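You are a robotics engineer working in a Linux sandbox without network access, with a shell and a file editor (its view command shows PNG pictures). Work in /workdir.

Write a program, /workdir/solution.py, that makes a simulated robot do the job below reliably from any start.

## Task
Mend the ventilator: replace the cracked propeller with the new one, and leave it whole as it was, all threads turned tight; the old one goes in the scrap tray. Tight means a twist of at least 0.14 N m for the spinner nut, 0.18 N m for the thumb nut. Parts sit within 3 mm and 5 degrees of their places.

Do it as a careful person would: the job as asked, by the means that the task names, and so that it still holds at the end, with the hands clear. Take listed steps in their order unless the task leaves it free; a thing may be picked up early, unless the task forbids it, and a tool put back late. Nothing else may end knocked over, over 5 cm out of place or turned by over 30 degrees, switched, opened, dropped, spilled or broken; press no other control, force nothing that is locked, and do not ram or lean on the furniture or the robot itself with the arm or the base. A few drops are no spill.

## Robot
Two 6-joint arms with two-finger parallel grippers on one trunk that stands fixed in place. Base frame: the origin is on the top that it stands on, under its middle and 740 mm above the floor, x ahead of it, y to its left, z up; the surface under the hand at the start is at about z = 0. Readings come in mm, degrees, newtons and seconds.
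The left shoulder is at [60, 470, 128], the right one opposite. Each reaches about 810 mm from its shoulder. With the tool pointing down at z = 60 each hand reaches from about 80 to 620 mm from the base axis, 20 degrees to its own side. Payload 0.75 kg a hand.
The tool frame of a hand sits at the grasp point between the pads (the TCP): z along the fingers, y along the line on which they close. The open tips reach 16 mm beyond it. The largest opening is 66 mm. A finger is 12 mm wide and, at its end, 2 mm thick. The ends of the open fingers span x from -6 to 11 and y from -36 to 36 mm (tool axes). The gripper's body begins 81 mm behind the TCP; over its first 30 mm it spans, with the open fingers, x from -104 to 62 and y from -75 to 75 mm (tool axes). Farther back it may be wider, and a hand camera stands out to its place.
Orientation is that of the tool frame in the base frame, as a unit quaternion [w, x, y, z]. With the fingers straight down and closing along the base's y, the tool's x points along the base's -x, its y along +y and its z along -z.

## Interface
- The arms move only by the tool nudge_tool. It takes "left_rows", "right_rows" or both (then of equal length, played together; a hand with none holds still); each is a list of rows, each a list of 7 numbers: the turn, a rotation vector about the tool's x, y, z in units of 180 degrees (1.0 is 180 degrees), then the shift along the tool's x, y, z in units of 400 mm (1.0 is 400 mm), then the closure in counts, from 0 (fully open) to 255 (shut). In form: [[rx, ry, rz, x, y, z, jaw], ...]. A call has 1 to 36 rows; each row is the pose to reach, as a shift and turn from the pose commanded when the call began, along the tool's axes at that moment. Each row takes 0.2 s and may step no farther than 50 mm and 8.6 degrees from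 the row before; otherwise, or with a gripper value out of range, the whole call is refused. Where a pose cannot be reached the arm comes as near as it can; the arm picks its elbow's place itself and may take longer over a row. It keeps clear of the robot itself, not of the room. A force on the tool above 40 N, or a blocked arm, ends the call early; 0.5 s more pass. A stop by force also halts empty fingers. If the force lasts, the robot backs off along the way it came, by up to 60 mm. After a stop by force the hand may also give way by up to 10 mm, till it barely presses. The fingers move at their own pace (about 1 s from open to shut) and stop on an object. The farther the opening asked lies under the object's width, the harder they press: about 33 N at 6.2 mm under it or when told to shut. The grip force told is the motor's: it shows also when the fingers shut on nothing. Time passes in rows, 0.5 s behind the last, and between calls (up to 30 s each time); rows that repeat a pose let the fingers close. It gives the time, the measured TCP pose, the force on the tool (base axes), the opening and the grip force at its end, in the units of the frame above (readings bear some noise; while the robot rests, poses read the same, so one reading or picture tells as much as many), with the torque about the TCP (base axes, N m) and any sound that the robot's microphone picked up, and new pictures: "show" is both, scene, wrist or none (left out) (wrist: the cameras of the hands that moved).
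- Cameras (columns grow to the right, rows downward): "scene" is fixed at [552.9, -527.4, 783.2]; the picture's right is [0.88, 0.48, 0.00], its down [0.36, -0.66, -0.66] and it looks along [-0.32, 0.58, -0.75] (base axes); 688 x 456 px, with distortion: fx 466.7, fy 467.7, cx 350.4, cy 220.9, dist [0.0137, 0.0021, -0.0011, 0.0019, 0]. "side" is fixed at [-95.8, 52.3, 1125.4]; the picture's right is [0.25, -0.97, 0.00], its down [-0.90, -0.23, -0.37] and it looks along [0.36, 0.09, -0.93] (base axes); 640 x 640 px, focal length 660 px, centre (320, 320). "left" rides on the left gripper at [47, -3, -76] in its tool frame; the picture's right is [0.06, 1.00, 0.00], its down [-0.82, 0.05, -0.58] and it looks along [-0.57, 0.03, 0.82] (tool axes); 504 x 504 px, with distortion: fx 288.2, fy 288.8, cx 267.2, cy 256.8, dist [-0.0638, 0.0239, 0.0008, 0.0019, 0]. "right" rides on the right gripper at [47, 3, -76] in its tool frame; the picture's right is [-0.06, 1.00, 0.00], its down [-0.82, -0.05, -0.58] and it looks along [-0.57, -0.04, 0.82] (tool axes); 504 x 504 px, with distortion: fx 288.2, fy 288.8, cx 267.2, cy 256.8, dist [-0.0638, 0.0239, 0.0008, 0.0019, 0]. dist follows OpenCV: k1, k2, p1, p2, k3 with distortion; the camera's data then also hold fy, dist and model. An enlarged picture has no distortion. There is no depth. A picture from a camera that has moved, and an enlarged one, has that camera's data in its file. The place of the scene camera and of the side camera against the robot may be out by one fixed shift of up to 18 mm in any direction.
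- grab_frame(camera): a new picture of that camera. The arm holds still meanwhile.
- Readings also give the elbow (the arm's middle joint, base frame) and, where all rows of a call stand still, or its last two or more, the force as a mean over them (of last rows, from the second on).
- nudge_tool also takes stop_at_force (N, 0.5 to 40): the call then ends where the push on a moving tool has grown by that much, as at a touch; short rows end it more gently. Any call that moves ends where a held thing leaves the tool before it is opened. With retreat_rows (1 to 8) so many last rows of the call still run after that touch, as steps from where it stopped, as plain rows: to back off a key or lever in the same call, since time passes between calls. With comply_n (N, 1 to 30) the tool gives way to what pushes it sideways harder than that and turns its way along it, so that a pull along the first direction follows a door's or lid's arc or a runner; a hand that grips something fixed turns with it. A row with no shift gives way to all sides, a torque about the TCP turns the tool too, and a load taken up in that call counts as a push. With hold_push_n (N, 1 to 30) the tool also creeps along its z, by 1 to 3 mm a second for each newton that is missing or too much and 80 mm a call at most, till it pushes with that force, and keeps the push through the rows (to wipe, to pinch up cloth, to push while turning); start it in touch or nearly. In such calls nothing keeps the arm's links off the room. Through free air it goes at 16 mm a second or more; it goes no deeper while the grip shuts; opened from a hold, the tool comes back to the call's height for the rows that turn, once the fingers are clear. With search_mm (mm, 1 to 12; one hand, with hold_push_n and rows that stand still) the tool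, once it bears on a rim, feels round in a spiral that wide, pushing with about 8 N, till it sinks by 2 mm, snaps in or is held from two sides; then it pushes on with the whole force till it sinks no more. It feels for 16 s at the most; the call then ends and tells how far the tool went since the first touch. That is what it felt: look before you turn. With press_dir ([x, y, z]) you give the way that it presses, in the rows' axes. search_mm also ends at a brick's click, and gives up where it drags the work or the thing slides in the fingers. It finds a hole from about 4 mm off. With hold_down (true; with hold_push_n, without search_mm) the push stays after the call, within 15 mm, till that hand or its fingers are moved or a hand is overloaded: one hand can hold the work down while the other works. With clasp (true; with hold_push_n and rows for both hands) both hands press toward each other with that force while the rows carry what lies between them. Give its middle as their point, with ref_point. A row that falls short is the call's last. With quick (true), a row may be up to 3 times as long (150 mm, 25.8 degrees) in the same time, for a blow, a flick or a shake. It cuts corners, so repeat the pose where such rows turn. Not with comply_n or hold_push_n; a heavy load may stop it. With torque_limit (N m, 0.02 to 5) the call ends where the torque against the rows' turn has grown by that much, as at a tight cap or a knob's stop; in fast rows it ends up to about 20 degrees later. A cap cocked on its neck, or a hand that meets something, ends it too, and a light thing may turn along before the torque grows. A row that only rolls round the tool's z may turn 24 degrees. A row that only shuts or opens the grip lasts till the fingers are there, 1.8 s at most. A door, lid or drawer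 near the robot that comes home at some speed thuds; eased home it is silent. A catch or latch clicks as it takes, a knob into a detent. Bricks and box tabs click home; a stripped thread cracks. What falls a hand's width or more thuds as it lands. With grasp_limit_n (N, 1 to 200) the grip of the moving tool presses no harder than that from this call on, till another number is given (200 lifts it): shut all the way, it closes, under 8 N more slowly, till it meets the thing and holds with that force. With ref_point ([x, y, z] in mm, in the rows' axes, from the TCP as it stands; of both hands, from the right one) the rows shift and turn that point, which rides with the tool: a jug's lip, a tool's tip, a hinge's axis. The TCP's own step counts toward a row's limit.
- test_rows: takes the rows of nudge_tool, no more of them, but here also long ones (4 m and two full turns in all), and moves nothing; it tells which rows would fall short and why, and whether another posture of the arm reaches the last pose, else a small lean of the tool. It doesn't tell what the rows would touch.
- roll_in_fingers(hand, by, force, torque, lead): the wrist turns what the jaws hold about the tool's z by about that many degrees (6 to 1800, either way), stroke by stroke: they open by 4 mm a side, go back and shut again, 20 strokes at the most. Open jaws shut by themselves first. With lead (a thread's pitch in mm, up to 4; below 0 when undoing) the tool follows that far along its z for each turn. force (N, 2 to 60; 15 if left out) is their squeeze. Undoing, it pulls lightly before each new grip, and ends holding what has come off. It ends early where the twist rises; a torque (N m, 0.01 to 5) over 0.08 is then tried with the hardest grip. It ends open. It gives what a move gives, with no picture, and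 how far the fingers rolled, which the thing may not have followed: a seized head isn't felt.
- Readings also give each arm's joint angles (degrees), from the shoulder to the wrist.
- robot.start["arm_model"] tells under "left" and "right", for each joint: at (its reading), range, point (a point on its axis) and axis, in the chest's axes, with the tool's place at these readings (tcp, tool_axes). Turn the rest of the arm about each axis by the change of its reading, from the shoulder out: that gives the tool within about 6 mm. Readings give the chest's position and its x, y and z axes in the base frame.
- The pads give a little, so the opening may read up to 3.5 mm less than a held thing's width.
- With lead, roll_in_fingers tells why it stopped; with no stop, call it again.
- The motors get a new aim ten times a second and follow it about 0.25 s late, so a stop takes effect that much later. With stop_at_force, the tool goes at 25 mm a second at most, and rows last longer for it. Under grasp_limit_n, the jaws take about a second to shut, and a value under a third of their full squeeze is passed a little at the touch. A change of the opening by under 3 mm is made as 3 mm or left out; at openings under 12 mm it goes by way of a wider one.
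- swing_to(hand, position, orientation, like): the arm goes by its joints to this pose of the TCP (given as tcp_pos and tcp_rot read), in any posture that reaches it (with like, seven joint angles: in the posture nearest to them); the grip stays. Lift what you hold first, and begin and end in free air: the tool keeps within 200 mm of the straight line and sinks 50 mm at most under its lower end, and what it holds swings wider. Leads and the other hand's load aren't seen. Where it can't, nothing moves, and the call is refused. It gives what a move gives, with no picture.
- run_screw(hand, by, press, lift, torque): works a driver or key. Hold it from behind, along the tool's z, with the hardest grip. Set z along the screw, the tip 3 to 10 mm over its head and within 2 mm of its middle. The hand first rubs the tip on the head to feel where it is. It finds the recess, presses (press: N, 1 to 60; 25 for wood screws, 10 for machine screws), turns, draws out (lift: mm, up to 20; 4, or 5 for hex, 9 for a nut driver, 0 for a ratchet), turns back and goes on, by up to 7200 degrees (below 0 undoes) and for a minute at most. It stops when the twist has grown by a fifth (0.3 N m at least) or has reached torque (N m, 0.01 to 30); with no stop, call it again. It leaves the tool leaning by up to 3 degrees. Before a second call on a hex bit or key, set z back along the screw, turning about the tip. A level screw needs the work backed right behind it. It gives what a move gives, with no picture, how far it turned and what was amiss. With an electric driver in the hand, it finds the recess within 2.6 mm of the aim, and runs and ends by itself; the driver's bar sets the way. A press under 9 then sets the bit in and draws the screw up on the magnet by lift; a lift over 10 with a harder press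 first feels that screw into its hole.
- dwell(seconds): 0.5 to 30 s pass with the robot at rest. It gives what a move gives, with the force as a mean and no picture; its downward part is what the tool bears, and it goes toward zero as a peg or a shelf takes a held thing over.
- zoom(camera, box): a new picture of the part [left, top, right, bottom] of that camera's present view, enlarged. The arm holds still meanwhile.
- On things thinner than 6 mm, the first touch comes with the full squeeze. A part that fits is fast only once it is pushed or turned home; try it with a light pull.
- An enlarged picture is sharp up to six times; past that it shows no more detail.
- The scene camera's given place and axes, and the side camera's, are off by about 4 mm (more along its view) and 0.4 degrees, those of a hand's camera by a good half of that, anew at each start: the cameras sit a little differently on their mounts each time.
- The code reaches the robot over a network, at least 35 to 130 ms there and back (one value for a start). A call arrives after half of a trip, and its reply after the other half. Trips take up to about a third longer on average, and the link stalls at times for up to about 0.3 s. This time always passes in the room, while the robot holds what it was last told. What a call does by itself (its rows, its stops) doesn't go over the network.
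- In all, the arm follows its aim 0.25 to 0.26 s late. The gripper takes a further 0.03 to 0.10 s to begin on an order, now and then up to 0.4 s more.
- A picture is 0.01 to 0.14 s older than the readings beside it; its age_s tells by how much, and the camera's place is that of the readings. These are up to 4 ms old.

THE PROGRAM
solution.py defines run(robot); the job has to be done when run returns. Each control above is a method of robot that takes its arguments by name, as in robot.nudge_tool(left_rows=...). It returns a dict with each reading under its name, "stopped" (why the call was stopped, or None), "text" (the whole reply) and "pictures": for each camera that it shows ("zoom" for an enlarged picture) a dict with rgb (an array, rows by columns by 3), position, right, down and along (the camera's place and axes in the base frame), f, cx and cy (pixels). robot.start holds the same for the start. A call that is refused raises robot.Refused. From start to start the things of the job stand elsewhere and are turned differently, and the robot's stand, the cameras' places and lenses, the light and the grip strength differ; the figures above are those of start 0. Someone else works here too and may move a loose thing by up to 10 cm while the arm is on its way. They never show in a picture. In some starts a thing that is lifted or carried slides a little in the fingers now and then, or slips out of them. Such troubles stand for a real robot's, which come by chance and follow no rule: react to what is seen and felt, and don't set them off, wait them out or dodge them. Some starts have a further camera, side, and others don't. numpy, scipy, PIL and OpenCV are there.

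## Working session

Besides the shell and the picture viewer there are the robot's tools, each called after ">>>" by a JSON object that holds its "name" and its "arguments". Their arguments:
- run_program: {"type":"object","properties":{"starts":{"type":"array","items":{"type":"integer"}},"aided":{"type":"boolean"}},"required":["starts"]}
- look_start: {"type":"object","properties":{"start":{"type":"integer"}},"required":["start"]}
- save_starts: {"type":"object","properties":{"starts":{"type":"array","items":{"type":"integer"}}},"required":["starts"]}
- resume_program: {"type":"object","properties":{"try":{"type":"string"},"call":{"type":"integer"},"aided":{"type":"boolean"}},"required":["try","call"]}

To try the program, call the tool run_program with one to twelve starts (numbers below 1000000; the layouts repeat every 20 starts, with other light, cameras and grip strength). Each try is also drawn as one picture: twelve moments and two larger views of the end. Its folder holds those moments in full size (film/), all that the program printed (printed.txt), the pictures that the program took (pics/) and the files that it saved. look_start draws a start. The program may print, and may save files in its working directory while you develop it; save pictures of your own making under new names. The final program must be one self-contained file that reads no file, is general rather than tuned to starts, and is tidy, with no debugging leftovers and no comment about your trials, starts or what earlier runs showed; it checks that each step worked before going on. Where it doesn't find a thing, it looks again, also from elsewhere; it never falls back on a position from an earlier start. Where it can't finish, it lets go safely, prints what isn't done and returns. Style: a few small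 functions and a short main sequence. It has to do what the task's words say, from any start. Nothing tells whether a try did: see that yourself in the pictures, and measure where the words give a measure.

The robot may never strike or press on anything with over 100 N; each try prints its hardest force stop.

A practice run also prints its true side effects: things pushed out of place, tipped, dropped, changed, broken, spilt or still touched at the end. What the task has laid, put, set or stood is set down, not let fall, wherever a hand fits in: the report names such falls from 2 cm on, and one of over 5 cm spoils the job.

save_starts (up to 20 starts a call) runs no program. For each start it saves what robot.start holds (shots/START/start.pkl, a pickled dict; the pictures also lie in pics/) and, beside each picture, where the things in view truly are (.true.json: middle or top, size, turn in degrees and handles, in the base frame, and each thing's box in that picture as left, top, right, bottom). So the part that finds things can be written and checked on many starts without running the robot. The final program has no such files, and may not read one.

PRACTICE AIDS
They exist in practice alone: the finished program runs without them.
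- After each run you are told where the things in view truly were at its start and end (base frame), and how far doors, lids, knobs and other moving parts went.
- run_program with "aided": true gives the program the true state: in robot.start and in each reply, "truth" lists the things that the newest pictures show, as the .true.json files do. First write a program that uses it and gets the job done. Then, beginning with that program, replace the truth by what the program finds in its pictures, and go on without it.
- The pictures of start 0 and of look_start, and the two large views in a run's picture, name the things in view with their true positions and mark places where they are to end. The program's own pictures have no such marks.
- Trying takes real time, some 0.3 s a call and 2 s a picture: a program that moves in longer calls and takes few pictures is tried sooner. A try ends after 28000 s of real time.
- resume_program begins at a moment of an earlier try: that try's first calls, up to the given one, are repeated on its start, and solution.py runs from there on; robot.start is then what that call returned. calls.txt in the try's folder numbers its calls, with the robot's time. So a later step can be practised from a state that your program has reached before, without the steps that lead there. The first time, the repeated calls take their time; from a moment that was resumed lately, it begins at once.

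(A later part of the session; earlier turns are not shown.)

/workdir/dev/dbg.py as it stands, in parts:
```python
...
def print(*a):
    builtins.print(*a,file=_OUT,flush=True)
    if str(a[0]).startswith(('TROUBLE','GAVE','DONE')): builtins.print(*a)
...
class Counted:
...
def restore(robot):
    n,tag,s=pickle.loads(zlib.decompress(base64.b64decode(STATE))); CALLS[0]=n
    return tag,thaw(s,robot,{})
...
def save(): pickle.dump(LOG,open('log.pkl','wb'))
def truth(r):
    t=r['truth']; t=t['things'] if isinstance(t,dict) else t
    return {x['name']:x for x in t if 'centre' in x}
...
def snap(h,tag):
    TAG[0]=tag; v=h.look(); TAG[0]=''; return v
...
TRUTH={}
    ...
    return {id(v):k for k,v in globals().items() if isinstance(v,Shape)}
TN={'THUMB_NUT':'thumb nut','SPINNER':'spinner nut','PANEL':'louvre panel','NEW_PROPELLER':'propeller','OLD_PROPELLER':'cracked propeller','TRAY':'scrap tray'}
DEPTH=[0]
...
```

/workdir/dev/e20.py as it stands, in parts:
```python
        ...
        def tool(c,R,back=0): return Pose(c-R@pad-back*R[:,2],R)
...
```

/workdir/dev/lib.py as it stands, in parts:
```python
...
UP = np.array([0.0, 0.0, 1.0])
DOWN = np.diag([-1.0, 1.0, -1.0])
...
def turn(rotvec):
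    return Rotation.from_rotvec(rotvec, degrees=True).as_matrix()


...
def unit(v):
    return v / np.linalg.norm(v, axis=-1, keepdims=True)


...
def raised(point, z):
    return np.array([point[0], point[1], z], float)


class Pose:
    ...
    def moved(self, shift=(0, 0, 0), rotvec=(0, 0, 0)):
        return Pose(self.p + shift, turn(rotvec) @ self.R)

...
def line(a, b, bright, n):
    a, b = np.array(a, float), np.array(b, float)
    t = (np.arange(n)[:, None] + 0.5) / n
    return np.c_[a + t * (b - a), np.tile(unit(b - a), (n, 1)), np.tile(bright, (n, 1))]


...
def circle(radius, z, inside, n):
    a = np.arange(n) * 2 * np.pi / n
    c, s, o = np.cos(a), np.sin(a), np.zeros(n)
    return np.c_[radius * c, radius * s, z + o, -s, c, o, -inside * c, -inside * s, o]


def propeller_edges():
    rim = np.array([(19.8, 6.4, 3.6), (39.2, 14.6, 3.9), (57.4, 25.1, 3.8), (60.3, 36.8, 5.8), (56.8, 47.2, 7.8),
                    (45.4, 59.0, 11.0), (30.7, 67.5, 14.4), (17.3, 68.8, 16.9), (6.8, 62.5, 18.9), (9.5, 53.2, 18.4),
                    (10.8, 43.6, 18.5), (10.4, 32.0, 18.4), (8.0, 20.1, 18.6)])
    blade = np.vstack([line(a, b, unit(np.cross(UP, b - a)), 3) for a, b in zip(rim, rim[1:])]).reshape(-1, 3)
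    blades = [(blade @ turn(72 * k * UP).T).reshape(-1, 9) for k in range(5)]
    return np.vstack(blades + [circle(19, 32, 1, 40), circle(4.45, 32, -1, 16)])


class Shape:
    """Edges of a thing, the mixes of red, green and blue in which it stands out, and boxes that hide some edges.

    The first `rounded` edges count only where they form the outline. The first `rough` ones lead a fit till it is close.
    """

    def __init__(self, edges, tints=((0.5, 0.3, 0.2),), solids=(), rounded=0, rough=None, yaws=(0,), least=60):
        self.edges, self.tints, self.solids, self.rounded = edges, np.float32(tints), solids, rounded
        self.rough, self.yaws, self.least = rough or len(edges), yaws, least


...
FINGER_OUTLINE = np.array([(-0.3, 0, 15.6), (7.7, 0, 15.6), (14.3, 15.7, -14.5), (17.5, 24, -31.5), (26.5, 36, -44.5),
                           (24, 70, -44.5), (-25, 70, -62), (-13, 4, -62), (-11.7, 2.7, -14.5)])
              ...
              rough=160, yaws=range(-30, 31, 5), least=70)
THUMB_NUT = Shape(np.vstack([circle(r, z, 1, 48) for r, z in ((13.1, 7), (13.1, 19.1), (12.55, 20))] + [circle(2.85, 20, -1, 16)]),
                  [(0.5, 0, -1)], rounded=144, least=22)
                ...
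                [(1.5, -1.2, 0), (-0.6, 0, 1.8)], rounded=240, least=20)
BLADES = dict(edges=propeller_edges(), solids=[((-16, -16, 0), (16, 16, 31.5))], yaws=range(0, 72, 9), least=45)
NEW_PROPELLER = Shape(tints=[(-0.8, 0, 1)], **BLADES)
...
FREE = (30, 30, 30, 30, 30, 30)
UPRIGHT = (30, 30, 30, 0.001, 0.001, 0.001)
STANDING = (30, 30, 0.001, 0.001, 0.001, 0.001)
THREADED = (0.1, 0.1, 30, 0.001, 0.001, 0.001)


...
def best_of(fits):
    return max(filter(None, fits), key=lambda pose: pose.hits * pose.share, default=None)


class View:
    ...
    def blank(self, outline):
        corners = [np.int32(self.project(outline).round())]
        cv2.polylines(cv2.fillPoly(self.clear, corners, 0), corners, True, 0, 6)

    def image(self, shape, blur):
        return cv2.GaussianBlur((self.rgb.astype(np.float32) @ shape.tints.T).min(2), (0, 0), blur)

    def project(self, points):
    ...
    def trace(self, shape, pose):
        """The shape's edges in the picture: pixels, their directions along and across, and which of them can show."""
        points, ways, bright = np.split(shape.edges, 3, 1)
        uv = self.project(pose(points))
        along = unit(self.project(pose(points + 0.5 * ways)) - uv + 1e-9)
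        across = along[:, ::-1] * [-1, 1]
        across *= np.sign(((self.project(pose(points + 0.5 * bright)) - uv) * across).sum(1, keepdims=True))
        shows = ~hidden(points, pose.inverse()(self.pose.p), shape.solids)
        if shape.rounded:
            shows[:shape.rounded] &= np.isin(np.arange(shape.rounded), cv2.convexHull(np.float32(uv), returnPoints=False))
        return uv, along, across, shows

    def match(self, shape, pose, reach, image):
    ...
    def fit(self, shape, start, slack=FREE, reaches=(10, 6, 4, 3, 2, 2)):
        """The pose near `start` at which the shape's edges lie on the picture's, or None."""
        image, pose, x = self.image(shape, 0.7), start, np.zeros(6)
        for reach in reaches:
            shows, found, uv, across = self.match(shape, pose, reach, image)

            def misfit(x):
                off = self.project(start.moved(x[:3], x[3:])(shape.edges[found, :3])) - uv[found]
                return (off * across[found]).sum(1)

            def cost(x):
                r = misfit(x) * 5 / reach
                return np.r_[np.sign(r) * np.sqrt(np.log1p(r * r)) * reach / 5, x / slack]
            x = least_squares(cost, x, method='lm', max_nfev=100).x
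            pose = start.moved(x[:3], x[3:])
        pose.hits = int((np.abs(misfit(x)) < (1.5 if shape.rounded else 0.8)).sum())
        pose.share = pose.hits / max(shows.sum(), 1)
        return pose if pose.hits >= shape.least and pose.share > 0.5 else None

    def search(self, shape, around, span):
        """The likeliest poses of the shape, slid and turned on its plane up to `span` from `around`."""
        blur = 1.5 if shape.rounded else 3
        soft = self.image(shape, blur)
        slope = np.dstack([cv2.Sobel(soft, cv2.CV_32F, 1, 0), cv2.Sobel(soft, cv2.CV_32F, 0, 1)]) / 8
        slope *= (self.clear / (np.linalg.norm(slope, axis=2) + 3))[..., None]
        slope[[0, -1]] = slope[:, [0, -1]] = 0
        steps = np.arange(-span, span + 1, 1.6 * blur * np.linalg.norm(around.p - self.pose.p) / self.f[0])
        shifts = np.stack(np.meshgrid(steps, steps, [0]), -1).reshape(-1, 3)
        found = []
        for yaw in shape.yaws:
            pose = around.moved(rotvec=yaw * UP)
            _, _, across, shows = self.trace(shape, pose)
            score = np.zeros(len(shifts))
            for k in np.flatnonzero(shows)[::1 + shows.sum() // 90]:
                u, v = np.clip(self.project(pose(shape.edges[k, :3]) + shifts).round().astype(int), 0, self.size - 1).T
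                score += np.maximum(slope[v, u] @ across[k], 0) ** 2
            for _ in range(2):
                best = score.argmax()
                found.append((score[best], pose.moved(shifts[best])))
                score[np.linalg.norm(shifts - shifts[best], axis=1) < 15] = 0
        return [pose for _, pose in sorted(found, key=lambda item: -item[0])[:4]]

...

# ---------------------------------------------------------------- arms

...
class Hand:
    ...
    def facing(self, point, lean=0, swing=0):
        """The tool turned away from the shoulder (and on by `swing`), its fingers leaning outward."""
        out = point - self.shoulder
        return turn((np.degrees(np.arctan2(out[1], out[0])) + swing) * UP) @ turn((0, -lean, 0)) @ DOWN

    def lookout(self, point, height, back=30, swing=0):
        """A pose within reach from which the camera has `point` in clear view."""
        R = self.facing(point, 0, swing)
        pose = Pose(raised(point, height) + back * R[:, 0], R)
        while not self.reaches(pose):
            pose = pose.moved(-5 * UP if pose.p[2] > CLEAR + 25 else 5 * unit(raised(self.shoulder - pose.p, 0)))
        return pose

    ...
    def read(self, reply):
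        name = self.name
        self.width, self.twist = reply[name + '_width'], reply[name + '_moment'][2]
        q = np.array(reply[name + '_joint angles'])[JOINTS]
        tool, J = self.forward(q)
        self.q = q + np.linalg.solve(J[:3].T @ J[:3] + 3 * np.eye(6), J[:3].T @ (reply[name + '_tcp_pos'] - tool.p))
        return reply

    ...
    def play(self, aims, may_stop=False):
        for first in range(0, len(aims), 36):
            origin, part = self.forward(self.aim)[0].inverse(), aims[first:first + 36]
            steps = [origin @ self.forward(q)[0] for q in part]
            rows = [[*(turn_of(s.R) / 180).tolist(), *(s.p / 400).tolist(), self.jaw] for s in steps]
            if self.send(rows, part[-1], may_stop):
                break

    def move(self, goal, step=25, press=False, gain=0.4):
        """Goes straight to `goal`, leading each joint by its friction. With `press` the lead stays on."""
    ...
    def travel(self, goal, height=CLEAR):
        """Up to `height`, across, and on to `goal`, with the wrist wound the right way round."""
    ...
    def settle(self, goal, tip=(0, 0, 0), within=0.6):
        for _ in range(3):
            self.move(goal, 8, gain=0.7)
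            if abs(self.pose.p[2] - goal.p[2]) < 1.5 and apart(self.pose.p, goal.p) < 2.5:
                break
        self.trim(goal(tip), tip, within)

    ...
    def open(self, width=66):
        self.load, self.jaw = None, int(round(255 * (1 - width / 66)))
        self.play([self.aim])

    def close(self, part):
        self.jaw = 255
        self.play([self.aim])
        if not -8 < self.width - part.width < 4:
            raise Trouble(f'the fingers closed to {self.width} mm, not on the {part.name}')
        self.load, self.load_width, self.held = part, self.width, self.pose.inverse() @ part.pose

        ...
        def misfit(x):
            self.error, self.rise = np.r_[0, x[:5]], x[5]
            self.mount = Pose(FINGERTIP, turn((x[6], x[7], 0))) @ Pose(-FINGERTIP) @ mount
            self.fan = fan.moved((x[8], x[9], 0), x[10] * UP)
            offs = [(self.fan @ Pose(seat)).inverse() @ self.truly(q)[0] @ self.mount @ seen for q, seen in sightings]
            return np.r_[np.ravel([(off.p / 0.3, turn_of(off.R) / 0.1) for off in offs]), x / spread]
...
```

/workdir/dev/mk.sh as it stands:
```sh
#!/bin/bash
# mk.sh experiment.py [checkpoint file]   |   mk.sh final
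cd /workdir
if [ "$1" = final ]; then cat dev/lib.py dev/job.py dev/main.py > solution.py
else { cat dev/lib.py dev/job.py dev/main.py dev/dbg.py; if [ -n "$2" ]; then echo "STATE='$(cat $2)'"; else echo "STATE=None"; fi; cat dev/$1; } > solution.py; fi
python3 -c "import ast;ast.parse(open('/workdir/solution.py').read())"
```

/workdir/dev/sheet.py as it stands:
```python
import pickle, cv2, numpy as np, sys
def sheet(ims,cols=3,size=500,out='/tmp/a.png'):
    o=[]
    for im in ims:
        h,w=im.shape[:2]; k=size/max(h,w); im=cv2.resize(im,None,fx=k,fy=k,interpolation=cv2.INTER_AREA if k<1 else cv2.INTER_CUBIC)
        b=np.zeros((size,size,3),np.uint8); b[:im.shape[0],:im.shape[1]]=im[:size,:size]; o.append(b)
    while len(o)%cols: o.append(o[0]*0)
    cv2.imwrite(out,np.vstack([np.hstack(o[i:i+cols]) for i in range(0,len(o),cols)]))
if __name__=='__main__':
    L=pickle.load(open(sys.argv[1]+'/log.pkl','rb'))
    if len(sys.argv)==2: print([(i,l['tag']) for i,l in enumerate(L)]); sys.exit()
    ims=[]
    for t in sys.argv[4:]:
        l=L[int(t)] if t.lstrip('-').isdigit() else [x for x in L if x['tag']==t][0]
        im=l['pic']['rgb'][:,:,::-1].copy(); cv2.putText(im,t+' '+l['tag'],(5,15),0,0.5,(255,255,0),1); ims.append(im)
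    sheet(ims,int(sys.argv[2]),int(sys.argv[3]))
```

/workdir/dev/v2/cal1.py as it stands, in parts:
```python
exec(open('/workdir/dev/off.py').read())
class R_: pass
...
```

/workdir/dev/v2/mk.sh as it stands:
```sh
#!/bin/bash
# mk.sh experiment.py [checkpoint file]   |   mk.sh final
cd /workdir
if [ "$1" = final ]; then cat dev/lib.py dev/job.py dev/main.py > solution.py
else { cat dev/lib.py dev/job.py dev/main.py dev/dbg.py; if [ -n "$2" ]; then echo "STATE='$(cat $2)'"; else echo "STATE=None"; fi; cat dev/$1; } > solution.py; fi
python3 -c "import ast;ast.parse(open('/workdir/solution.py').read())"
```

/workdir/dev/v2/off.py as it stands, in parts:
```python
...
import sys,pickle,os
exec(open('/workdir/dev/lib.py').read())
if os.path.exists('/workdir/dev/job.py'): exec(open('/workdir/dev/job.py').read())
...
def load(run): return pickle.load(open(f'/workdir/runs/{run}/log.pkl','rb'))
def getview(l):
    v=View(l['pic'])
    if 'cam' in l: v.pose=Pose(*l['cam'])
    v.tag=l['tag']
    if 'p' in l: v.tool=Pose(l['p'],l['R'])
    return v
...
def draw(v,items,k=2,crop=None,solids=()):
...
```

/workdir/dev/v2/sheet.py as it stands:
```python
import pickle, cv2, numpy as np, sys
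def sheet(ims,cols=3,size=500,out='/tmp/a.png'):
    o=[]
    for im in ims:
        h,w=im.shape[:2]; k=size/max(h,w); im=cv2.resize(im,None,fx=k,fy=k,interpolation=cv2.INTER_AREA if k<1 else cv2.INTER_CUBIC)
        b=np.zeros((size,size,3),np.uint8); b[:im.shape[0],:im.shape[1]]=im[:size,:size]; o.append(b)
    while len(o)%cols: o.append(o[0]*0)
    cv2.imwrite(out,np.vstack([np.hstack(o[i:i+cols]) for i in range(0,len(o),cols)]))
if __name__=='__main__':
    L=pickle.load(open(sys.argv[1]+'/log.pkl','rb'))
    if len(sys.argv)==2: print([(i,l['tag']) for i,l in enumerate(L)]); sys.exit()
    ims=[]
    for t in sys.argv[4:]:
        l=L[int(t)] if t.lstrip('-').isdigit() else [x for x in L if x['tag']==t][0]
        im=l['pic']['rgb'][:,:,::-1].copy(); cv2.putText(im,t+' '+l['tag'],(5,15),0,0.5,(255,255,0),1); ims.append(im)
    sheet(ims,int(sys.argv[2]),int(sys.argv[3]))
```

```bash
cd /workdir; d=$(ls -d runs/* | tail -1); echo $d; cut -c1-160 $d/dbg.txt | sed 's/\["left joints.*//'
```

```text
runs/038_start113
error [ 0.    0.09 -0.15  3.73  0.84  1.78]
  l move t=588.0 c336 to [301.79 191.14 160.  ] miss [-3.    0.54  3.77] rot [-0.91 -0.21 -0.04] F [1.4 0.3 0.3] w 66.0 
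  l move t=590.2 c337 to [301.79 191.14  70.  ] miss [-0.3  -1.25  2.71] rot [-0.46 -0.13  0.19] F [ 0.  -0.4 -0.7] w 66.0 
vert q [ 49.14   8.79 109.96  -3.48  60.08  -1.7 ] aim-q [-0.1   0.49 -0.35 -0.44  0.08 -0.84] 
  l move t=593.0 c338 to [298.23 195.26  68.39] miss [-1.31 -1.63  2.78] rot [-0.17 -0.42 -0.06] F [-0.2  0.3 -2.1] w 66.0 
lean 33 q [ 49.67  -6.26 137.12  -5.39  15.     0.1 ] aim-q [-0.65  0.74 -0.37  1.34  0.03 -2.69] 
  l move t=594.8 c339 to [297.58 196.    67.66] miss [ 0.61 -0.59  2.29] rot [-0.13 -0.5   0.44] F [ 0.4 -2.  -1.8] w 66.0 
lean 40 q [ 49.52  -7.18 142.29 -13.5    3.79   8.4 ] aim-q [ -0.66   0.7   -0.33   9.73   0.09 -11.26] 
   >> SWING t 597.2 q [ 48.81  -6.36 146.53  -4.3   -7.39  -2.6 ] aim-q [-0.06  0.12  0.3   0.83 -0.72 -0.57] None
  l move t=597.2 c341 to [297.   196.67  66.82] miss [ 2.46 -0.41 -0.56] rot [ 1.01 -0.37 -0.69] F [ 0.3 -1.2  5. ] w 66.0 
lean 47 q [ 48.81  -6.36 146.53  -4.3   -7.39  -2.6 ] aim-q [-0.06  0.12  0.3   0.83 -0.72 -0.57] []
  l move t=599.0 c342 to [296.63 197.1   66.16] miss [-0.48  2.74 -7.86] rot [ 1.33  0.47 -0.19] F [ 0.  -0.7 -2.1] w 66.0 
lean 52 q [ 48.87  -4.61 150.49  -3.71 -17.31  -2.5 ] aim-q [-0.04 -0.69 -0.32  0.41 -0.23 -0.45] 
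  l move t=601.1 c343 to [298.23 195.26  68.39] miss [-1.27  2.73 -6.27] rot [ 0.92  0.54 -0.26] F [-1.8  2.3  0. ] w 66.0 
lean 33 q [ 48.93  -5.12 137.43  -3.5   15.01  -2.5 ] aim-q [-0.04 -0.59 -0.53  0.17 -0.22 -0.24] 
  l move t=603.9 c344 to [301.79 191.14  70.  ] miss [-0.67  0.48 -4.48] rot [ 0.29  0.75 -0.2 ] F [-0.8  0.4 -0.2] w 66.0 
lean 0 q [ 48.92   9.86 110.03  -3.29  60.09  -2.4 ] aim-q [ 0.01 -0.78 -0.31 -0.09 -0.2  -0.16] 
  l move t=606.5 c345 to [298.72 194.69  68.83] miss [-0.08 -0.71 -4.24] rot [ 0.46  0.2  -0.39] F [ 1.6 -3.9  0.3] w 66.0 
lean 28 q [ 49.17  -3.63 133.14  -3.69  22.22  -2.2 ] aim-q [-0.19 -1.09 -0.21  0.18  0.05 -0.19] 
  l move t=608.9 c346 to [296.63 197.1   66.16] miss [0.73 0.96 1.  ] rot [ 0.13 -0.06  0.24] F [ 0.1 -0.7  1.2] w 66.0 
lean 52 q [ 49.03  -5.98 150.3   -2.91 -17.    -2.6 ] aim-q [-0.07 -0.22 -0.23 -0.59 -0.52  0.3 ] 
  l move t=610.8 c347 to [297.5  196.1   67.55] miss [-1.2   1.16 -3.85] rot [ 0.62  0.28 -0.3 ] F [ 0.9  0.4 -1.5] w 66.0 
lean 41 q [ 49.09  -6.52 143.22  -2.7    2.21  -3.2 ] aim-q [-0.11 -0.87 -0.43 -1.04 -0.28  1.14] 
  l move t=612.4 c348 to [297.41 196.2   67.43] miss [ 1.23  1.05 -2.25] rot [0.27 0.03 0.06] F [ 2.6 -1.9 -2.2] w 66.0 
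lean 42 q [ 48.83  -6.57 143.78  -2.6    0.29  -3.2 ] aim-q [ 0.15 -0.97 -0.32 -1.42 -0.05  1.41] 
  l move t=613.9 c349 to [297.33 196.3   67.31] miss [-0.47 -0.88 -0.96] rot [ 0.2   0.02 -0.26] F [ 1.3 -2.1 -0.5] w 66.0 
lean 43 q [ 49.24  -6.76 144.36  -2.8   -1.18  -2.9 ] aim-q [-0.19 -0.91 -0.21 -1.5  -0.22  1.39] 
  l move t=615.5 c350 to [297.24 196.39  67.19] miss [ 0.37  0.2  -0.39] rot [ 0.14 -0.23 -0.19] F [ 0.9 -0.9 -0.9] w 66.0 
lean 44 q [ 49.05  -6.89 145.2   -3.    -3.1   -2.9 ] aim-q [-0.03 -0.83 -0.32 -1.55 -0.02  1.66] 
  l move t=618.6 c351 to [301.79 191.14  70.  ] miss [ 3.49  2.7  -0.49] rot [ 0.68 -0.65  0.47] F [-0.7  0.6  0.1] w 66.0 
lean 0 q [ 48.92   9.3  109.93  -4.79  60.12  -1.  ] aim-q [ 0.11 -0.91 -0.2   0.04 -0.19  0.04] 
```

```bash
cd /workdir; python3 - <<'E'
s=open('/workdir/dev/lib.py').read()
def rep(a,b):
    global s
    assert s.count(a)==1,(s.count(a),a)
    s=s.replace(a,b)
rep('''def propeller_edges():''','''def lathed(profile):
    """All edges that may form the outline of a bright round thing with this profile of radii and heights."""
    sides = np.vstack([line((r0, 0, z0), (r1, 0, z1), UP, int(z1 - z0) // 3) for (r0, z0), (r1, z1) in zip(profile, profile[1:]) if z0 >= 3])
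    edges = np.vstack([circle(r, z, 1, 48) for r, z in profile]
                      + [(sides.reshape(-1, 3) @ turn(7.5 * k * UP)).reshape(-1, 9) for k in range(48)])
    edges[:, 6:] = unit(profile[-1][1] / 2 * UP - edges[:, :3])
    return edges


def propeller_edges():''')
rep('''    The first `rounded` edges count only where they form the outline. The first `rough` ones lead a fit till it is close.
    """

    def __init__(self, edges, tints=((0.5, 0.3, 0.2),), solids=(), rounded=0, rough=None, yaws=(0,), least=60):
        self.edges, self.tints, self.solids, self.rounded = edges, np.float32(tints), solids, rounded
        self.rough, self.yaws, self.least = rough or len(edges), yaws, least
''','''    The edges in `outline` count only where they form it. The first `rough` edges lead a fit till it is close.
    `tilts` are the angles at which the thing can come to rest.
    """

    def __init__(self, edges, tints=((0.5, 0.3, 0.2),), solids=(), outline=(), rough=None, yaws=(0,), tilts=(0,), least=60):
        self.edges, self.rounded = np.vstack([*outline, edges]), len(outline)
        self.tints, self.solids, self.rough = np.float32(tints), solids, rough or len(self.edges)
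        self.yaws, self.tilts, self.least = yaws, tilts, least

    def resting(self, tilt):
        """The poses of the thing lying at that tilt on a surface."""
        if tilt == 0:
            return [Pose(R=turn(yaw * UP)) for yaw in self.yaws]
        R = turn((0, tilt, 0))
        points = self.edges[:, :3] @ R.T
        rest = Pose(-raised(points.mean(0), points[:, 2].min()), R)
        return [Pose(R=turn(yaw * UP)) @ rest for yaw in range(0, 360 if tilt < 180 else 1, 30)]
''')
a=s.index("THUMB_NUT = Shape"); b=s.index("BLADES = dict")
s=s[:a]+'''THUMB_NUT = Shape(np.vstack([circle(2.85, z, -1, 16) for z in (0, 20)]), [(0.5, 0, -1)], [((-9, -9, 0.5), (9, 9, 19.5))],
                  lathed([(6.4, 0), (13.1, 7), (13.1, 19.1), (12.55, 20)]), tilts=(0, 46, 90, 180), least=22)
SPINNER = Shape(circle(4.1, 0, -1, 16), [(1.5, -1.2, 0), (-0.6, 0, 1.8)], [((-9, -9, 0.5), (9, 9, 24.5))],
                lathed([(15.25, 0), (15.9, 3), (15.8, 17), (15, 21), (12.15, 25)]), tilts=(0, 90, 180), least=20)
'''+s[b:]
rep('''        if shape.rounded:
            shows[:shape.rounded] &= np.isin(np.arange(shape.rounded), cv2.convexHull(np.float32(uv), returnPoints=False))
''','''        if shape.rounded:
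            inside = (uv * across).sum(1) - (across @ uv.T).min(1)
            shows[:shape.rounded] = inside[:shape.rounded] < 0.15
''')
rep('''STANDING = (30, 30, 0.001, 0.001, 0.001, 0.001)
''','''STANDING = (30, 30, 0.001, 0.001, 0.001, 0.001)
LYING = (30, 30, 0.001, 0.001, 0.001, 100)
''')
rep('''        pose.share = pose.hits / max(shows.sum(), 1)
''','''        pose.share = pose.hits / max(shows.sum(), 1)
        pose.match = np.exp(-misfit(x) ** 2).sum() / max(shows.sum(), 1)
''')
a=s.index("    def search(self"); b=s.index("# ---------------------------------------------------------------- arms")
s=s[:a]+'''    def search(self, shape, around, span, tilt):
        """The likeliest poses of the shape, resting at that tilt up to `span` from `around`."""
        blur = 1.5 if shape.rounded else 3
        soft = self.image(shape, blur)
        slope = np.dstack([cv2.Sobel(soft, cv2.CV_32F, 1, 0), cv2.Sobel(soft, cv2.CV_32F, 0, 1)]) / 8
        slope *= (self.clear / (np.linalg.norm(slope, axis=2) + 3))[..., None]
        slope[[0, -1]] = slope[:, [0, -1]] = 0
        steps = np.arange(-span, span + 1, 1.6 * blur * np.linalg.norm(around.p - self.pose.p) / self.f[0])
        shifts = np.stack(np.meshgrid(steps, steps, [0]), -1).reshape(-1, 3)
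        found = []
        for rest in shape.resting(tilt):
            pose = around @ rest
            _, _, across, shows = self.trace(shape, pose)
            score, some = np.zeros(len(shifts)), np.flatnonzero(shows)[::1 + shows.sum() // (45 if tilt else 90)]
            for k in some:
                u, v = np.clip(self.project(pose(shape.edges[k, :3]) + shifts).round().astype(int), 0, self.size - 1).T
                score += np.maximum(slope[v, u] @ across[k], 0) ** 2 / len(some)
            for _ in range(2):
                best = score.argmax()
                found.append((score[best], pose.moved(shifts[best])))
                score[np.linalg.norm(shifts - shifts[best], axis=1) < 15] = 0
        return [pose for _, pose in sorted(found, key=lambda item: -item[0])[:4]]

    def find(self, shape, around, span):
        """The pose of the shape on the surface of `around`, or None."""
        if shape.rounded:
            fits = [self.fit(shape, pose, LYING if tilt % 180 else STANDING, (5, 3, 2, 2))
                    for tilt in shape.tilts for pose in self.search(shape, around, span, tilt)]
            return max(filter(None, fits), key=lambda pose: pose.match, default=None)
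        fits = [self.fit(shape, pose, FREE, (14, 10, 6, 4, 3, 2, 2)) for pose in self.search(shape, around, span, 0)]
        return best_of(pose for pose in fits if pose and pose.tilt < 12 and abs(pose.p[2] - around.p[2]) < 30)


'''+s[b:]
open('/workdir/dev/lib.py','w').write(s)
E
cat > /tmp/t1.py <<'E'
exec(open('/workdir/dev/off.py').read())
import time
def vw(l):
    v=getview(l)
    for side in (-1,1): v.blank(v.tool((FINGER_OUTLINE+(0,l['w']/2,0))*(1,side,1)))
    return v
def report(run,sh,name,idx,span=30,pics=None):
    L=load(run)
    for i in idx:
        l=L[i]; v=vw(l); t=l['truth'][name]; a=Pose((t['centre'][0]-5,t['centre'][1]-5,0)); out=[]; t0=time.time(); best=None
        for tilt in sh.tilts:
            f=[v.fit(sh,p,LYING if tilt%180 else STANDING,(5,3,2,2)) for p in v.search(sh,a,span,tilt)]
            b=max(filter(None,f),key=lambda p:p.match,default=None)
            out.append(f'{tilt}: '+(f'{b.match:.2f} h{b.hits} s{b.share:.2f} y{np.degrees(np.arctan2(b.R[1,2],b.R[0,2])):.0f}' if b else '-'))
            if b and (not best or b.match>best.match): best=b; bt=tilt
        print(run,i,l['tag'][:14],'T',t['tilt'],'=>',best and bt,'' if best and abs(bt-t['tilt'])<8 else 'WRONG','|',' | '.join(out),f'{time.time()-t0:.1f}s')
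        if pics is not None and best: pics.append(draw(v,[(sh.edges[v.trace(sh,best)[3]],best)],4,(best((0,0,11)),55)))
if __name__=='__main__':
    P=[]
    report('035_start113',THUMB_NUT,'thumb nut',[5,6,7,8,9,10,11,14,15,16,17,18,19],pics=P)
    report('036_start113',SPINNER,'spinner nut',[5,6,7,8,9,10,11,14,15,16,17,18,19,23,26,27,28,29,30,31],pics=P)
    sheet(P[::2],6,260)
E
python3 /tmp/t1.py
```

```text
035_start113 5 up far T 0 => 0  | 0: 0.77 h79 s0.98 y35 | 46: 0.66 h78 s0.85 y179 | 90: 0.54 h61 s0.74 y7 | 180: 0.63 h69 s0.85 y-83 0.8s
035_start113 6 up 0 100 T 0 => 0  | 0: 0.67 h75 s0.94 y-64 | 46: 0.58 h64 s0.75 y-142 | 90: 0.44 h56 s0.68 y1 | 180: 0.40 h51 s0.64 y154 0.9s
035_start113 7 up 0 30 T 0 => 46 WRONG | 0: 0.49 h65 s0.74 y22 | 46: 0.51 h52 s0.65 y169 | 90: 0.45 h48 s0.62 y26 | 180: - 0.9s
035_start113 8 up -90 30 T 0 => 0  | 0: 0.55 h57 s0.70 y-45 | 46: 0.48 h53 s0.59 y73 | 90: 0.40 h42 s0.55 y98 | 180: - 1.0s
035_start113 9 up -130 100 T 0 => 46 WRONG | 0: 0.47 h63 s0.79 y-1 | 46: 0.66 h71 s0.89 y130 | 90: 0.57 h58 s0.72 y-145 | 180: 0.64 h63 s0.79 y-165 0.8s
035_start113 10 up 60 30 T 0 => 0  | 0: 0.54 h74 s0.86 y13 | 46: 0.47 h52 s0.64 y-53 | 90: 0.44 h47 s0.61 y-120 | 180: - 0.9s
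035_start113 11 pre T 0 => 0  | 0: 0.68 h69 s0.93 y60 | 46: 0.47 h51 s0.64 y168 | 90: 0.44 h54 s0.68 y-94 | 180: 0.51 h56 s0.73 y-16 1.1s
035_start113 14 lying far T 46 => 46  | 0: 0.47 h55 s0.67 y-8 | 46: 0.90 h90 s1.00 y142 | 90: 0.58 h67 s0.79 y-47 | 180: 0.38 h42 s0.51 y176 0.6s
035_start113 15 lying 0 100 T 46 => 46  | 0: - | 46: 0.72 h83 s0.98 y145 | 90: 0.50 h50 s0.63 y58 | 180: - 0.8s
035_start113 16 lying 0 30 T 46 => 46  | 0: 0.43 h41 s0.53 y-63 | 46: 0.48 h47 s0.59 y-97 | 90: 0.48 h42 s0.67 y-68 | 180: - 0.8s
035_start113 17 lying -90 30 T 46 => 46  | 0: 0.39 h39 s0.51 y-1 | 46: 0.54 h61 s0.73 y133 | 90: 0.36 h38 s0.51 y-33 | 180: - 0.9s
035_start113 18 lying -130 100 T 46 => 46  | 0: 0.49 h54 s0.67 y108 | 46: 0.72 h76 s0.92 y142 | 90: 0.46 h47 s0.58 y118 | 180: 0.44 h46 s0.60 y20 0.8s
035_start113 19 lying 60 30 T 46 => 46  | 0: 0.35 h44 s0.51 y-147 | 46: 0.54 h56 s0.70 y-116 | 90: 0.39 h42 s0.54 y62 | 180: - 1.0s
036_start113 5 up far T 0 => 0  | 0: 0.95 h83 s1.00 y157 | 90: 0.51 h50 s0.68 y88 | 180: 0.71 h80 s0.83 y-45 0.7s
036_start113 6 up 0 100 T 0 => 0  | 0: 0.82 h68 s1.00 y164 | 90: 0.34 h43 s0.59 y114 | 180: 0.49 h50 s0.62 y13 0.7s
036_start113 7 up 0 30 T 0 => 0  | 0: 0.72 h63 s0.97 y149 | 90: - | 180: - 0.7s
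036_start113 8 up -90 30 T 0 => 0  | 0: 0.73 h64 s0.98 y-97 | 90: - | 180: - 0.7s
036_start113 9 up -130 100 T 0 => 0  | 0: 0.87 h67 s1.00 y-57 | 90: 0.35 h39 s0.55 y-29 | 180: 0.53 h57 s0.70 y-131 0.7s
036_start113 10 up 60 30 T 0 => 0  | 0: 0.67 h56 s0.86 y-56 | 90: - | 180: - 0.7s
036_start113 11 pre T 0 => 0  | 0: 0.66 h60 s0.90 y-106 | 90: - | 180: - 0.7s
036_start113 14 lying far T 90 => 90  | 0: 0.45 h57 s0.70 y-119 | 90: 0.68 h57 s0.74 y132 | 180: 0.42 h64 s0.67 y78 0.7s
036_start113 15 lying 0 100 T 90 => 90  | 0: 0.33 h40 s0.53 y107 | 90: 0.49 h47 s0.70 y128 | 180: - 0.7s
036_start113 16 lying 0 30 T 90 => 90  | 0: - | 90: 0.49 h49 s0.72 y-141 | 180: - 0.8s
036_start113 17 lying -90 30 T 90 => 90  | 0: - | 90: 0.58 h60 s0.85 y52 | 180: - 0.9s
036_start113 18 lying -130 100 T 90 => 90  | 0: 0.42 h38 s0.56 y172 | 90: 0.67 h54 s0.75 y132 | 180: - 0.6s
036_start113 19 lying 60 30 T 90 => None WRONG | 0: - | 90: - | 180: - 0.8s
036_start113 23 pre T 90 => 90  | 0: - | 90: 0.53 h38 s0.60 y142 | 180: - 0.7s
036_start113 26 down far T 180 => 180  | 0: 0.51 h63 s0.77 y138 | 90: 0.48 h52 s0.69 y160 | 180: 0.81 h96 s0.98 y-135 0.9s
036_start113 27 down 0 100 T 180 => 180  | 0: 0.46 h42 s0.59 y-150 | 90: 0.42 h41 s0.60 y176 | 180: 0.55 h75 s0.91 y-113 0.9s
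036_start113 28 down 0 30 T 180 => 180  | 0: - | 90: 0.38 h42 s0.51 y-24 | 180: 0.39 h51 s0.65 y88 0.8s
036_start113 29 down -90 30 T 180 => 180  | 0: - | 90: - | 180: 0.41 h58 s0.72 y-164 0.8s
036_start113 30 down -130 100 T 180 => 180  | 0: 0.43 h43 s0.60 y28 | 90: 0.45 h43 s0.64 y65 | 180: 0.60 h77 s0.95 y-6 0.8s
036_start113 31 down 60 30 T 180 => 180  | 0: 0.41 h35 s0.51 y124 | 90: 0.37 h42 s0.52 y30 | 180: 0.43 h52 s0.60 y14 0.7s
```

View /tmp/a.png

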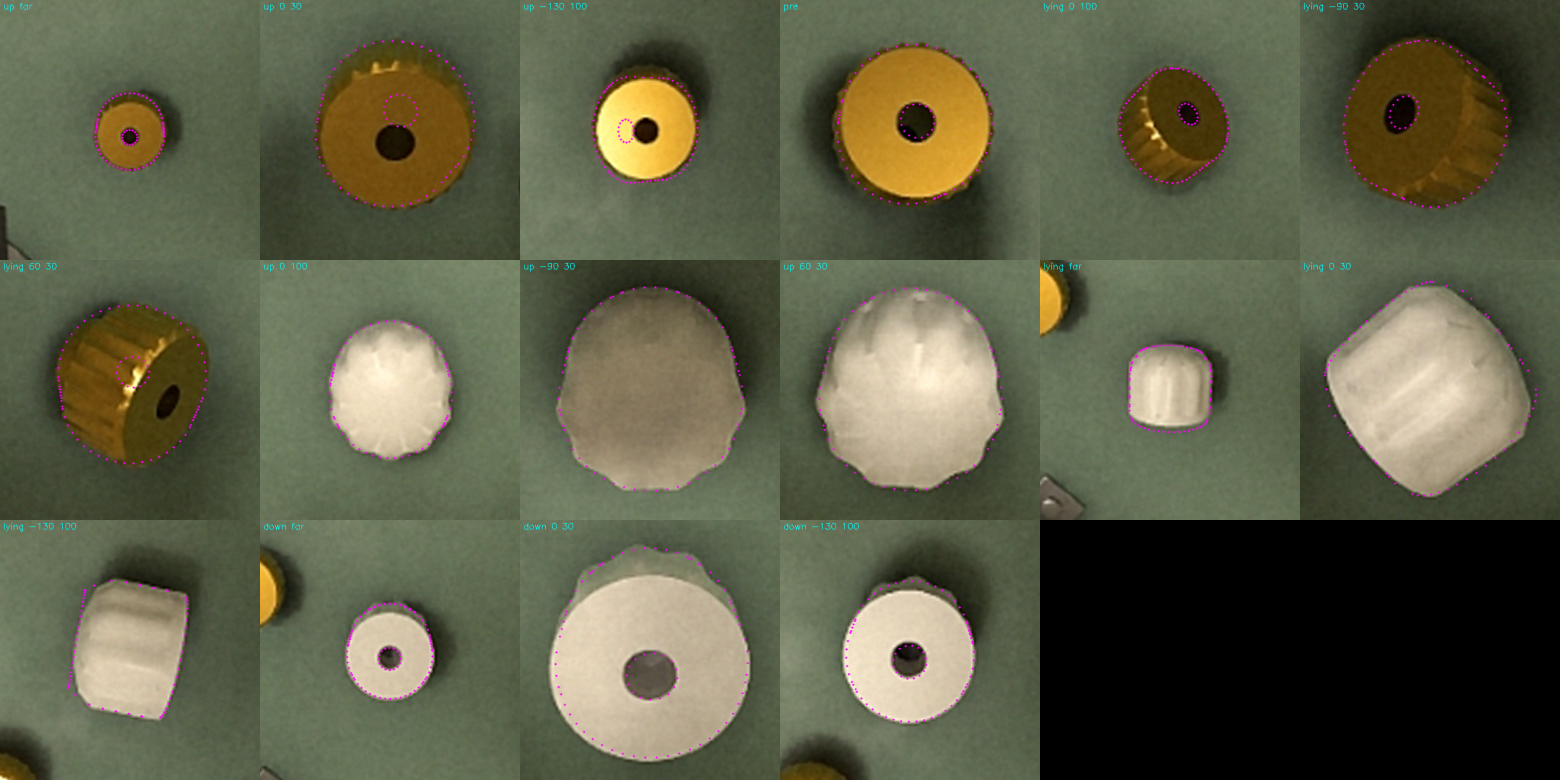

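```bash
cd /workdir; cat > dev/e21.py <<'E'
def run(robot):
    robot=Counted(robot); rng=np.random.default_rng(1)
    try:
        first,job=restore(robot)
        nut=job.thumb if first=='7' else job.spinner; h=job.left; pad=np.array([0,0,10.])
        def tool(c,R,back=0): return Pose(c-R@pad-back*R[:,2],R)
        V=np.array(truth(robot.grab_frame(camera='scene'))['propeller']['centre']); V=(V/10).round()*10
        def where():
            T=truth(robot.grab_frame(camera='side' if 0 else 'scene')).get(nut.name) or TRUTH.get(nut.name)
            return h.fan(raised(np.array(T['centre'])-V,T['centre'][2])),T
        spot=h.fan((-50,290,0))
        for k in range(9):
            h.open(); h.travel(h.lookout(spot,200)); snap(h,'far'); c,T=where(); print('STATE',k,c-spot,T['tilt'])
            if k:
                for yaw,back in ((rng.uniform(-90,30),100),(rng.uniform(-90,30),30),(rng.uniform(-120,60),30)):
                    h.travel(tool(c,turn(yaw*UP)@DOWN,back)); snap(h,f'{k} {back}')
            c[2]=max(c[2],11); R=h.facing(c)
            h.travel(tool(c,R,50)); h.open(50); h.settle(tool(c,R),pad,1.5); h.jaw=255; h.play([h.aim]); h.move(h.pose.moved(30*UP),10); snap(h,'held')
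            if h.width<10: continue
            h.travel(tool(spot+rng.uniform(40,70)*UP,h.facing(spot,-rng.uniform(15,35))@turn(rng.uniform(-150,150)*UP)),80); h.open(); robot.dwell(seconds=3)
    finally: save()
E
dev/mk.sh e21.py runs/031_start113/ck_7.txt
```

```text
(no output)
```

>>> {"name": "resume_program", "arguments": {"try": "031_start113", "call": 335, "aided": true}}

```text
start 113: the program crashed; ended at 783 s after 119 calls; force stops 1, the hardest at 44 N; side effects: none; picture: runs/039_start113/film.png
truly, at the start (base frame, mm): propeller middle [156.0, -215.0, 16.0], turned 114.0 degrees; louvre panel middle [307.0, 0.0, 105.0], turned -90.0 degrees; spinner nut middle [320.0, 0.0, 83.0], turned -90.0 degrees; thumb nut middle [213.0, 0.0, 100.0], turned -90.0 degrees; cracked propeller middle [321.0, 0.0, 54.0], turned -90.0 degrees; scrap tray top [420.0, -250.0, 4.0], turned -90.0 degrees; scrap tray middle [420.0, -250.0, 15.0], turned -90.0 degrees; fan leaflet middle [562.0, 349.0, 133.0], turned -93.0 degrees
truly, at the end (base frame, mm): propeller middle [318.0, 0.0, 54.0], turned 98.0 degrees; louvre panel middle [308.0, -1.0, 105.0], turned -90.0 degrees; spinner nut middle [320.0, 0.0, 83.0], turned -65.0 degrees; thumb nut middle [275.0, 128.0, 13.0], turned -92.0 degrees; cracked propeller middle [422.0, -250.0, 20.0], turned -115.0 degrees; scrap tray top [420.0, -250.0, 4.0], turned -90.0 degrees; fan leaflet middle [562.0, 349.0, 133.0], turned -93.0 degrees; scrap tray middle [420.0, -250.0, 15.0], turned -90.0 degrees
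Traceback (most recent call last):
  File "solution.py", line 1050, in run
    h.travel(tool(c,turn(yaw*UP)@DOWN,back)); snap(h,f'{k} {back}')
    ~~~~~~~~^^^^^^^^^^^^^^^^^^^^^^^^^^^^^^^^
  File "solution.py", line 429, in travel
    self.move(goal)
    ~~~~~~~~~^^^^^^
  File "solution.py", line 986, in g
    r=f(self,*a,**k)
  File "solution.py", line 414, in move
    self.play([(self.aim + aims[0]) / 2] + aims + [aims[-1], aims[-1]] + ([] if press else [q + self.sag]), press)
    ~~~~~~~~~^^^^^^^^^^^^^^^^^^^^^^^^^^^^^^^^^^^^^^^^^^^^^^^^^^^^^^^^^^^^^^^^^^^^^^^^^^^^^^^^^^^^^^^^^^^^^^^^^^^^^
  File "solution.py", line 401, in play
    if self.send(rows, part[-1], may_stop):
       ~~~~~~~~~^^^^^^^^^^^^^^^^^^^^^^^^^^
  File "solution.py", line 387, in send
    raise Trouble(f'the {self.name} arm was {stopped}')
<run_path>.Trouble: the left arm was stopped in row 5 (left hand): the force on the tool passed its limit at 44 N (the readings are from after the stop); the commanded pose is now the measured one
```

```bash
cd /workdir; d=$(ls -d runs/* | tail -1); echo $d; grep -E "STATE|>>" $d/dbg.txt | cut -c1-140; grep CHECKP runs/031_start117/dbg.txt | tr '\n' ' '; dev/mk.sh e21.py runs/031_start117/ck_5.txt
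```

```text
runs/039_start113
STATE 0 [ -16.04 -110.72   10.  ] 0
STATE 1 [-32.9    5.61  13.  ] 90
STATE 2 [-39.76 -95.28  13.  ] 90
STATE 3 [ -2.57 -30.96  10.  ] 180
STATE 4 [-50.93 -50.07  13.  ] 90
STATE 5 [   2.02 -162.06   13.  ] 90
   >> stopped in row 5 (left hand): the force on the tool passed its limit at 44 N (the readings are from after the stop); the commanded pos
CHECKPOINT 0 call 32 CHECKPOINT 1 call 88 CHECKPOINT 2 call 107 CHECKPOINT 3 call 164 CHECKPOINT 4 call 193 CHECKPOINT 5 call 234 CHECKPOINT 6 call 304 CHECKPOINT 7 call 336 
```

>>> {"name": "resume_program", "arguments": {"try": "031_start117", "call": 234, "aided": true}}

```text
start 117: the program ran to its end; ended at 793 s after 204 calls; force stops 0; side effects: none; picture: runs/040_start117/film.png
truly, at the start (base frame, mm): propeller middle [170.0, -67.0, 16.0], turned -140.0 degrees; louvre panel middle [357.0, 100.0, 105.0], turned -90.0 degrees; spinner nut middle [370.0, 100.0, 83.0], turned -90.0 degrees; thumb nut middle [263.0, 100.0, 100.0], turned -90.0 degrees; cracked propeller middle [371.0, 100.0, 54.0], turned -90.0 degrees; scrap tray top [470.0, -150.0, 4.0], turned -90.0 degrees; scrap tray middle [470.0, -150.0, 15.0], turned -90.0 degrees; fan leaflet middle [627.0, 336.0, 133.0], turned -80.0 degrees
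truly, at the end (base frame, mm): propeller middle [370.0, 99.0, 54.0], turned -154.0 degrees; louvre panel middle [95.0, 199.0, 20.0], turned -90.0 degrees; spinner nut middle [264.0, 404.0, 16.0], turned 89.0 degrees; thumb nut middle [308.0, 280.0, 10.0], turned -71.0 degrees; cracked propeller middle [470.0, -150.0, 20.0], turned -111.0 degrees; scrap tray top [470.0, -150.0, 4.0], turned -90.0 degrees; fan leaflet middle [627.0, 336.0, 133.0], turned -80.0 degrees; scrap tray middle [470.0, -150.0, 15.0], turned -90.0 degrees
```

```bash
cd /workdir; d=$(ls -d runs/* | tail -1); echo $d; grep -E "STATE|>>" $d/dbg.txt | cut -c1-140; python3 dev/sheet.py $d;python3 dev/sheet.py runs/039_start113
```

```text
runs/040_start117
STATE 0 [  64.04 -108.97   13.  ] 0
STATE 1 [ 7.99 24.   13.  ] 0
STATE 2 [-1. -7. 13.] 0
STATE 3 [-46.98 -56.02  15.  ] 90
STATE 4 [-25.    -1.01  13.  ] 0
STATE 5 [-61.04  95.98  13.  ] 0
STATE 6 [ 9. -4. 13.] 0
STATE 7 [-27.    -2.01  13.  ] 0
STATE 8 [55.99 34.02 15.  ] 90
[(0, 'far'), (1, 'held'), (2, 'far'), (3, '1 100'), (4, '1 30'), (5, '1 30'), (6, 'held'), (7, 'far'), (8, '2 100'), (9, '2 30'), (10, '2 30'), (11, 'held'), (12, 'far'), (13, '3 100'), (14, '3 30'), (15, '3 30'), (16, 'held'), (17, 'far'), (18, '4 100'), (19, '4 30'), (20, '4 30'), (21, 'held'), (22, 'far'), (23, '5 100'), (24, '5 30'), (25, '5 30'), (26, 'held'), (27, 'far'), (28, '6 100'), (29, '6 30'), (30, '6 30'), (31, 'held'), (32, 'far'), (33, '7 100'), (34, '7 30'), (35, '7 30'), (36, 'held'), (37, 'far'), (38, '8 100'), (39, '8 30'), (40, '8 30'), (41, 'held')]
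[(0, 'far'), (1, 'held'), (2, 'far'), (3, '1 100'), (4, '1 30'), (5, '1 30'), (6, 'held'), (7, 'far'), (8, '2 100'), (9, '2 30'), (10, '2 30'), (11, 'held'), (12, 'far'), (13, '3 100'), (14, '3 30'), (15, '3 30'), (16, 'held'), (17, 'far'), (18, '4 100'), (19, '4 30'), (20, '4 30'), (21, 'held'), (22, 'far'), (23, '5 100')]
```

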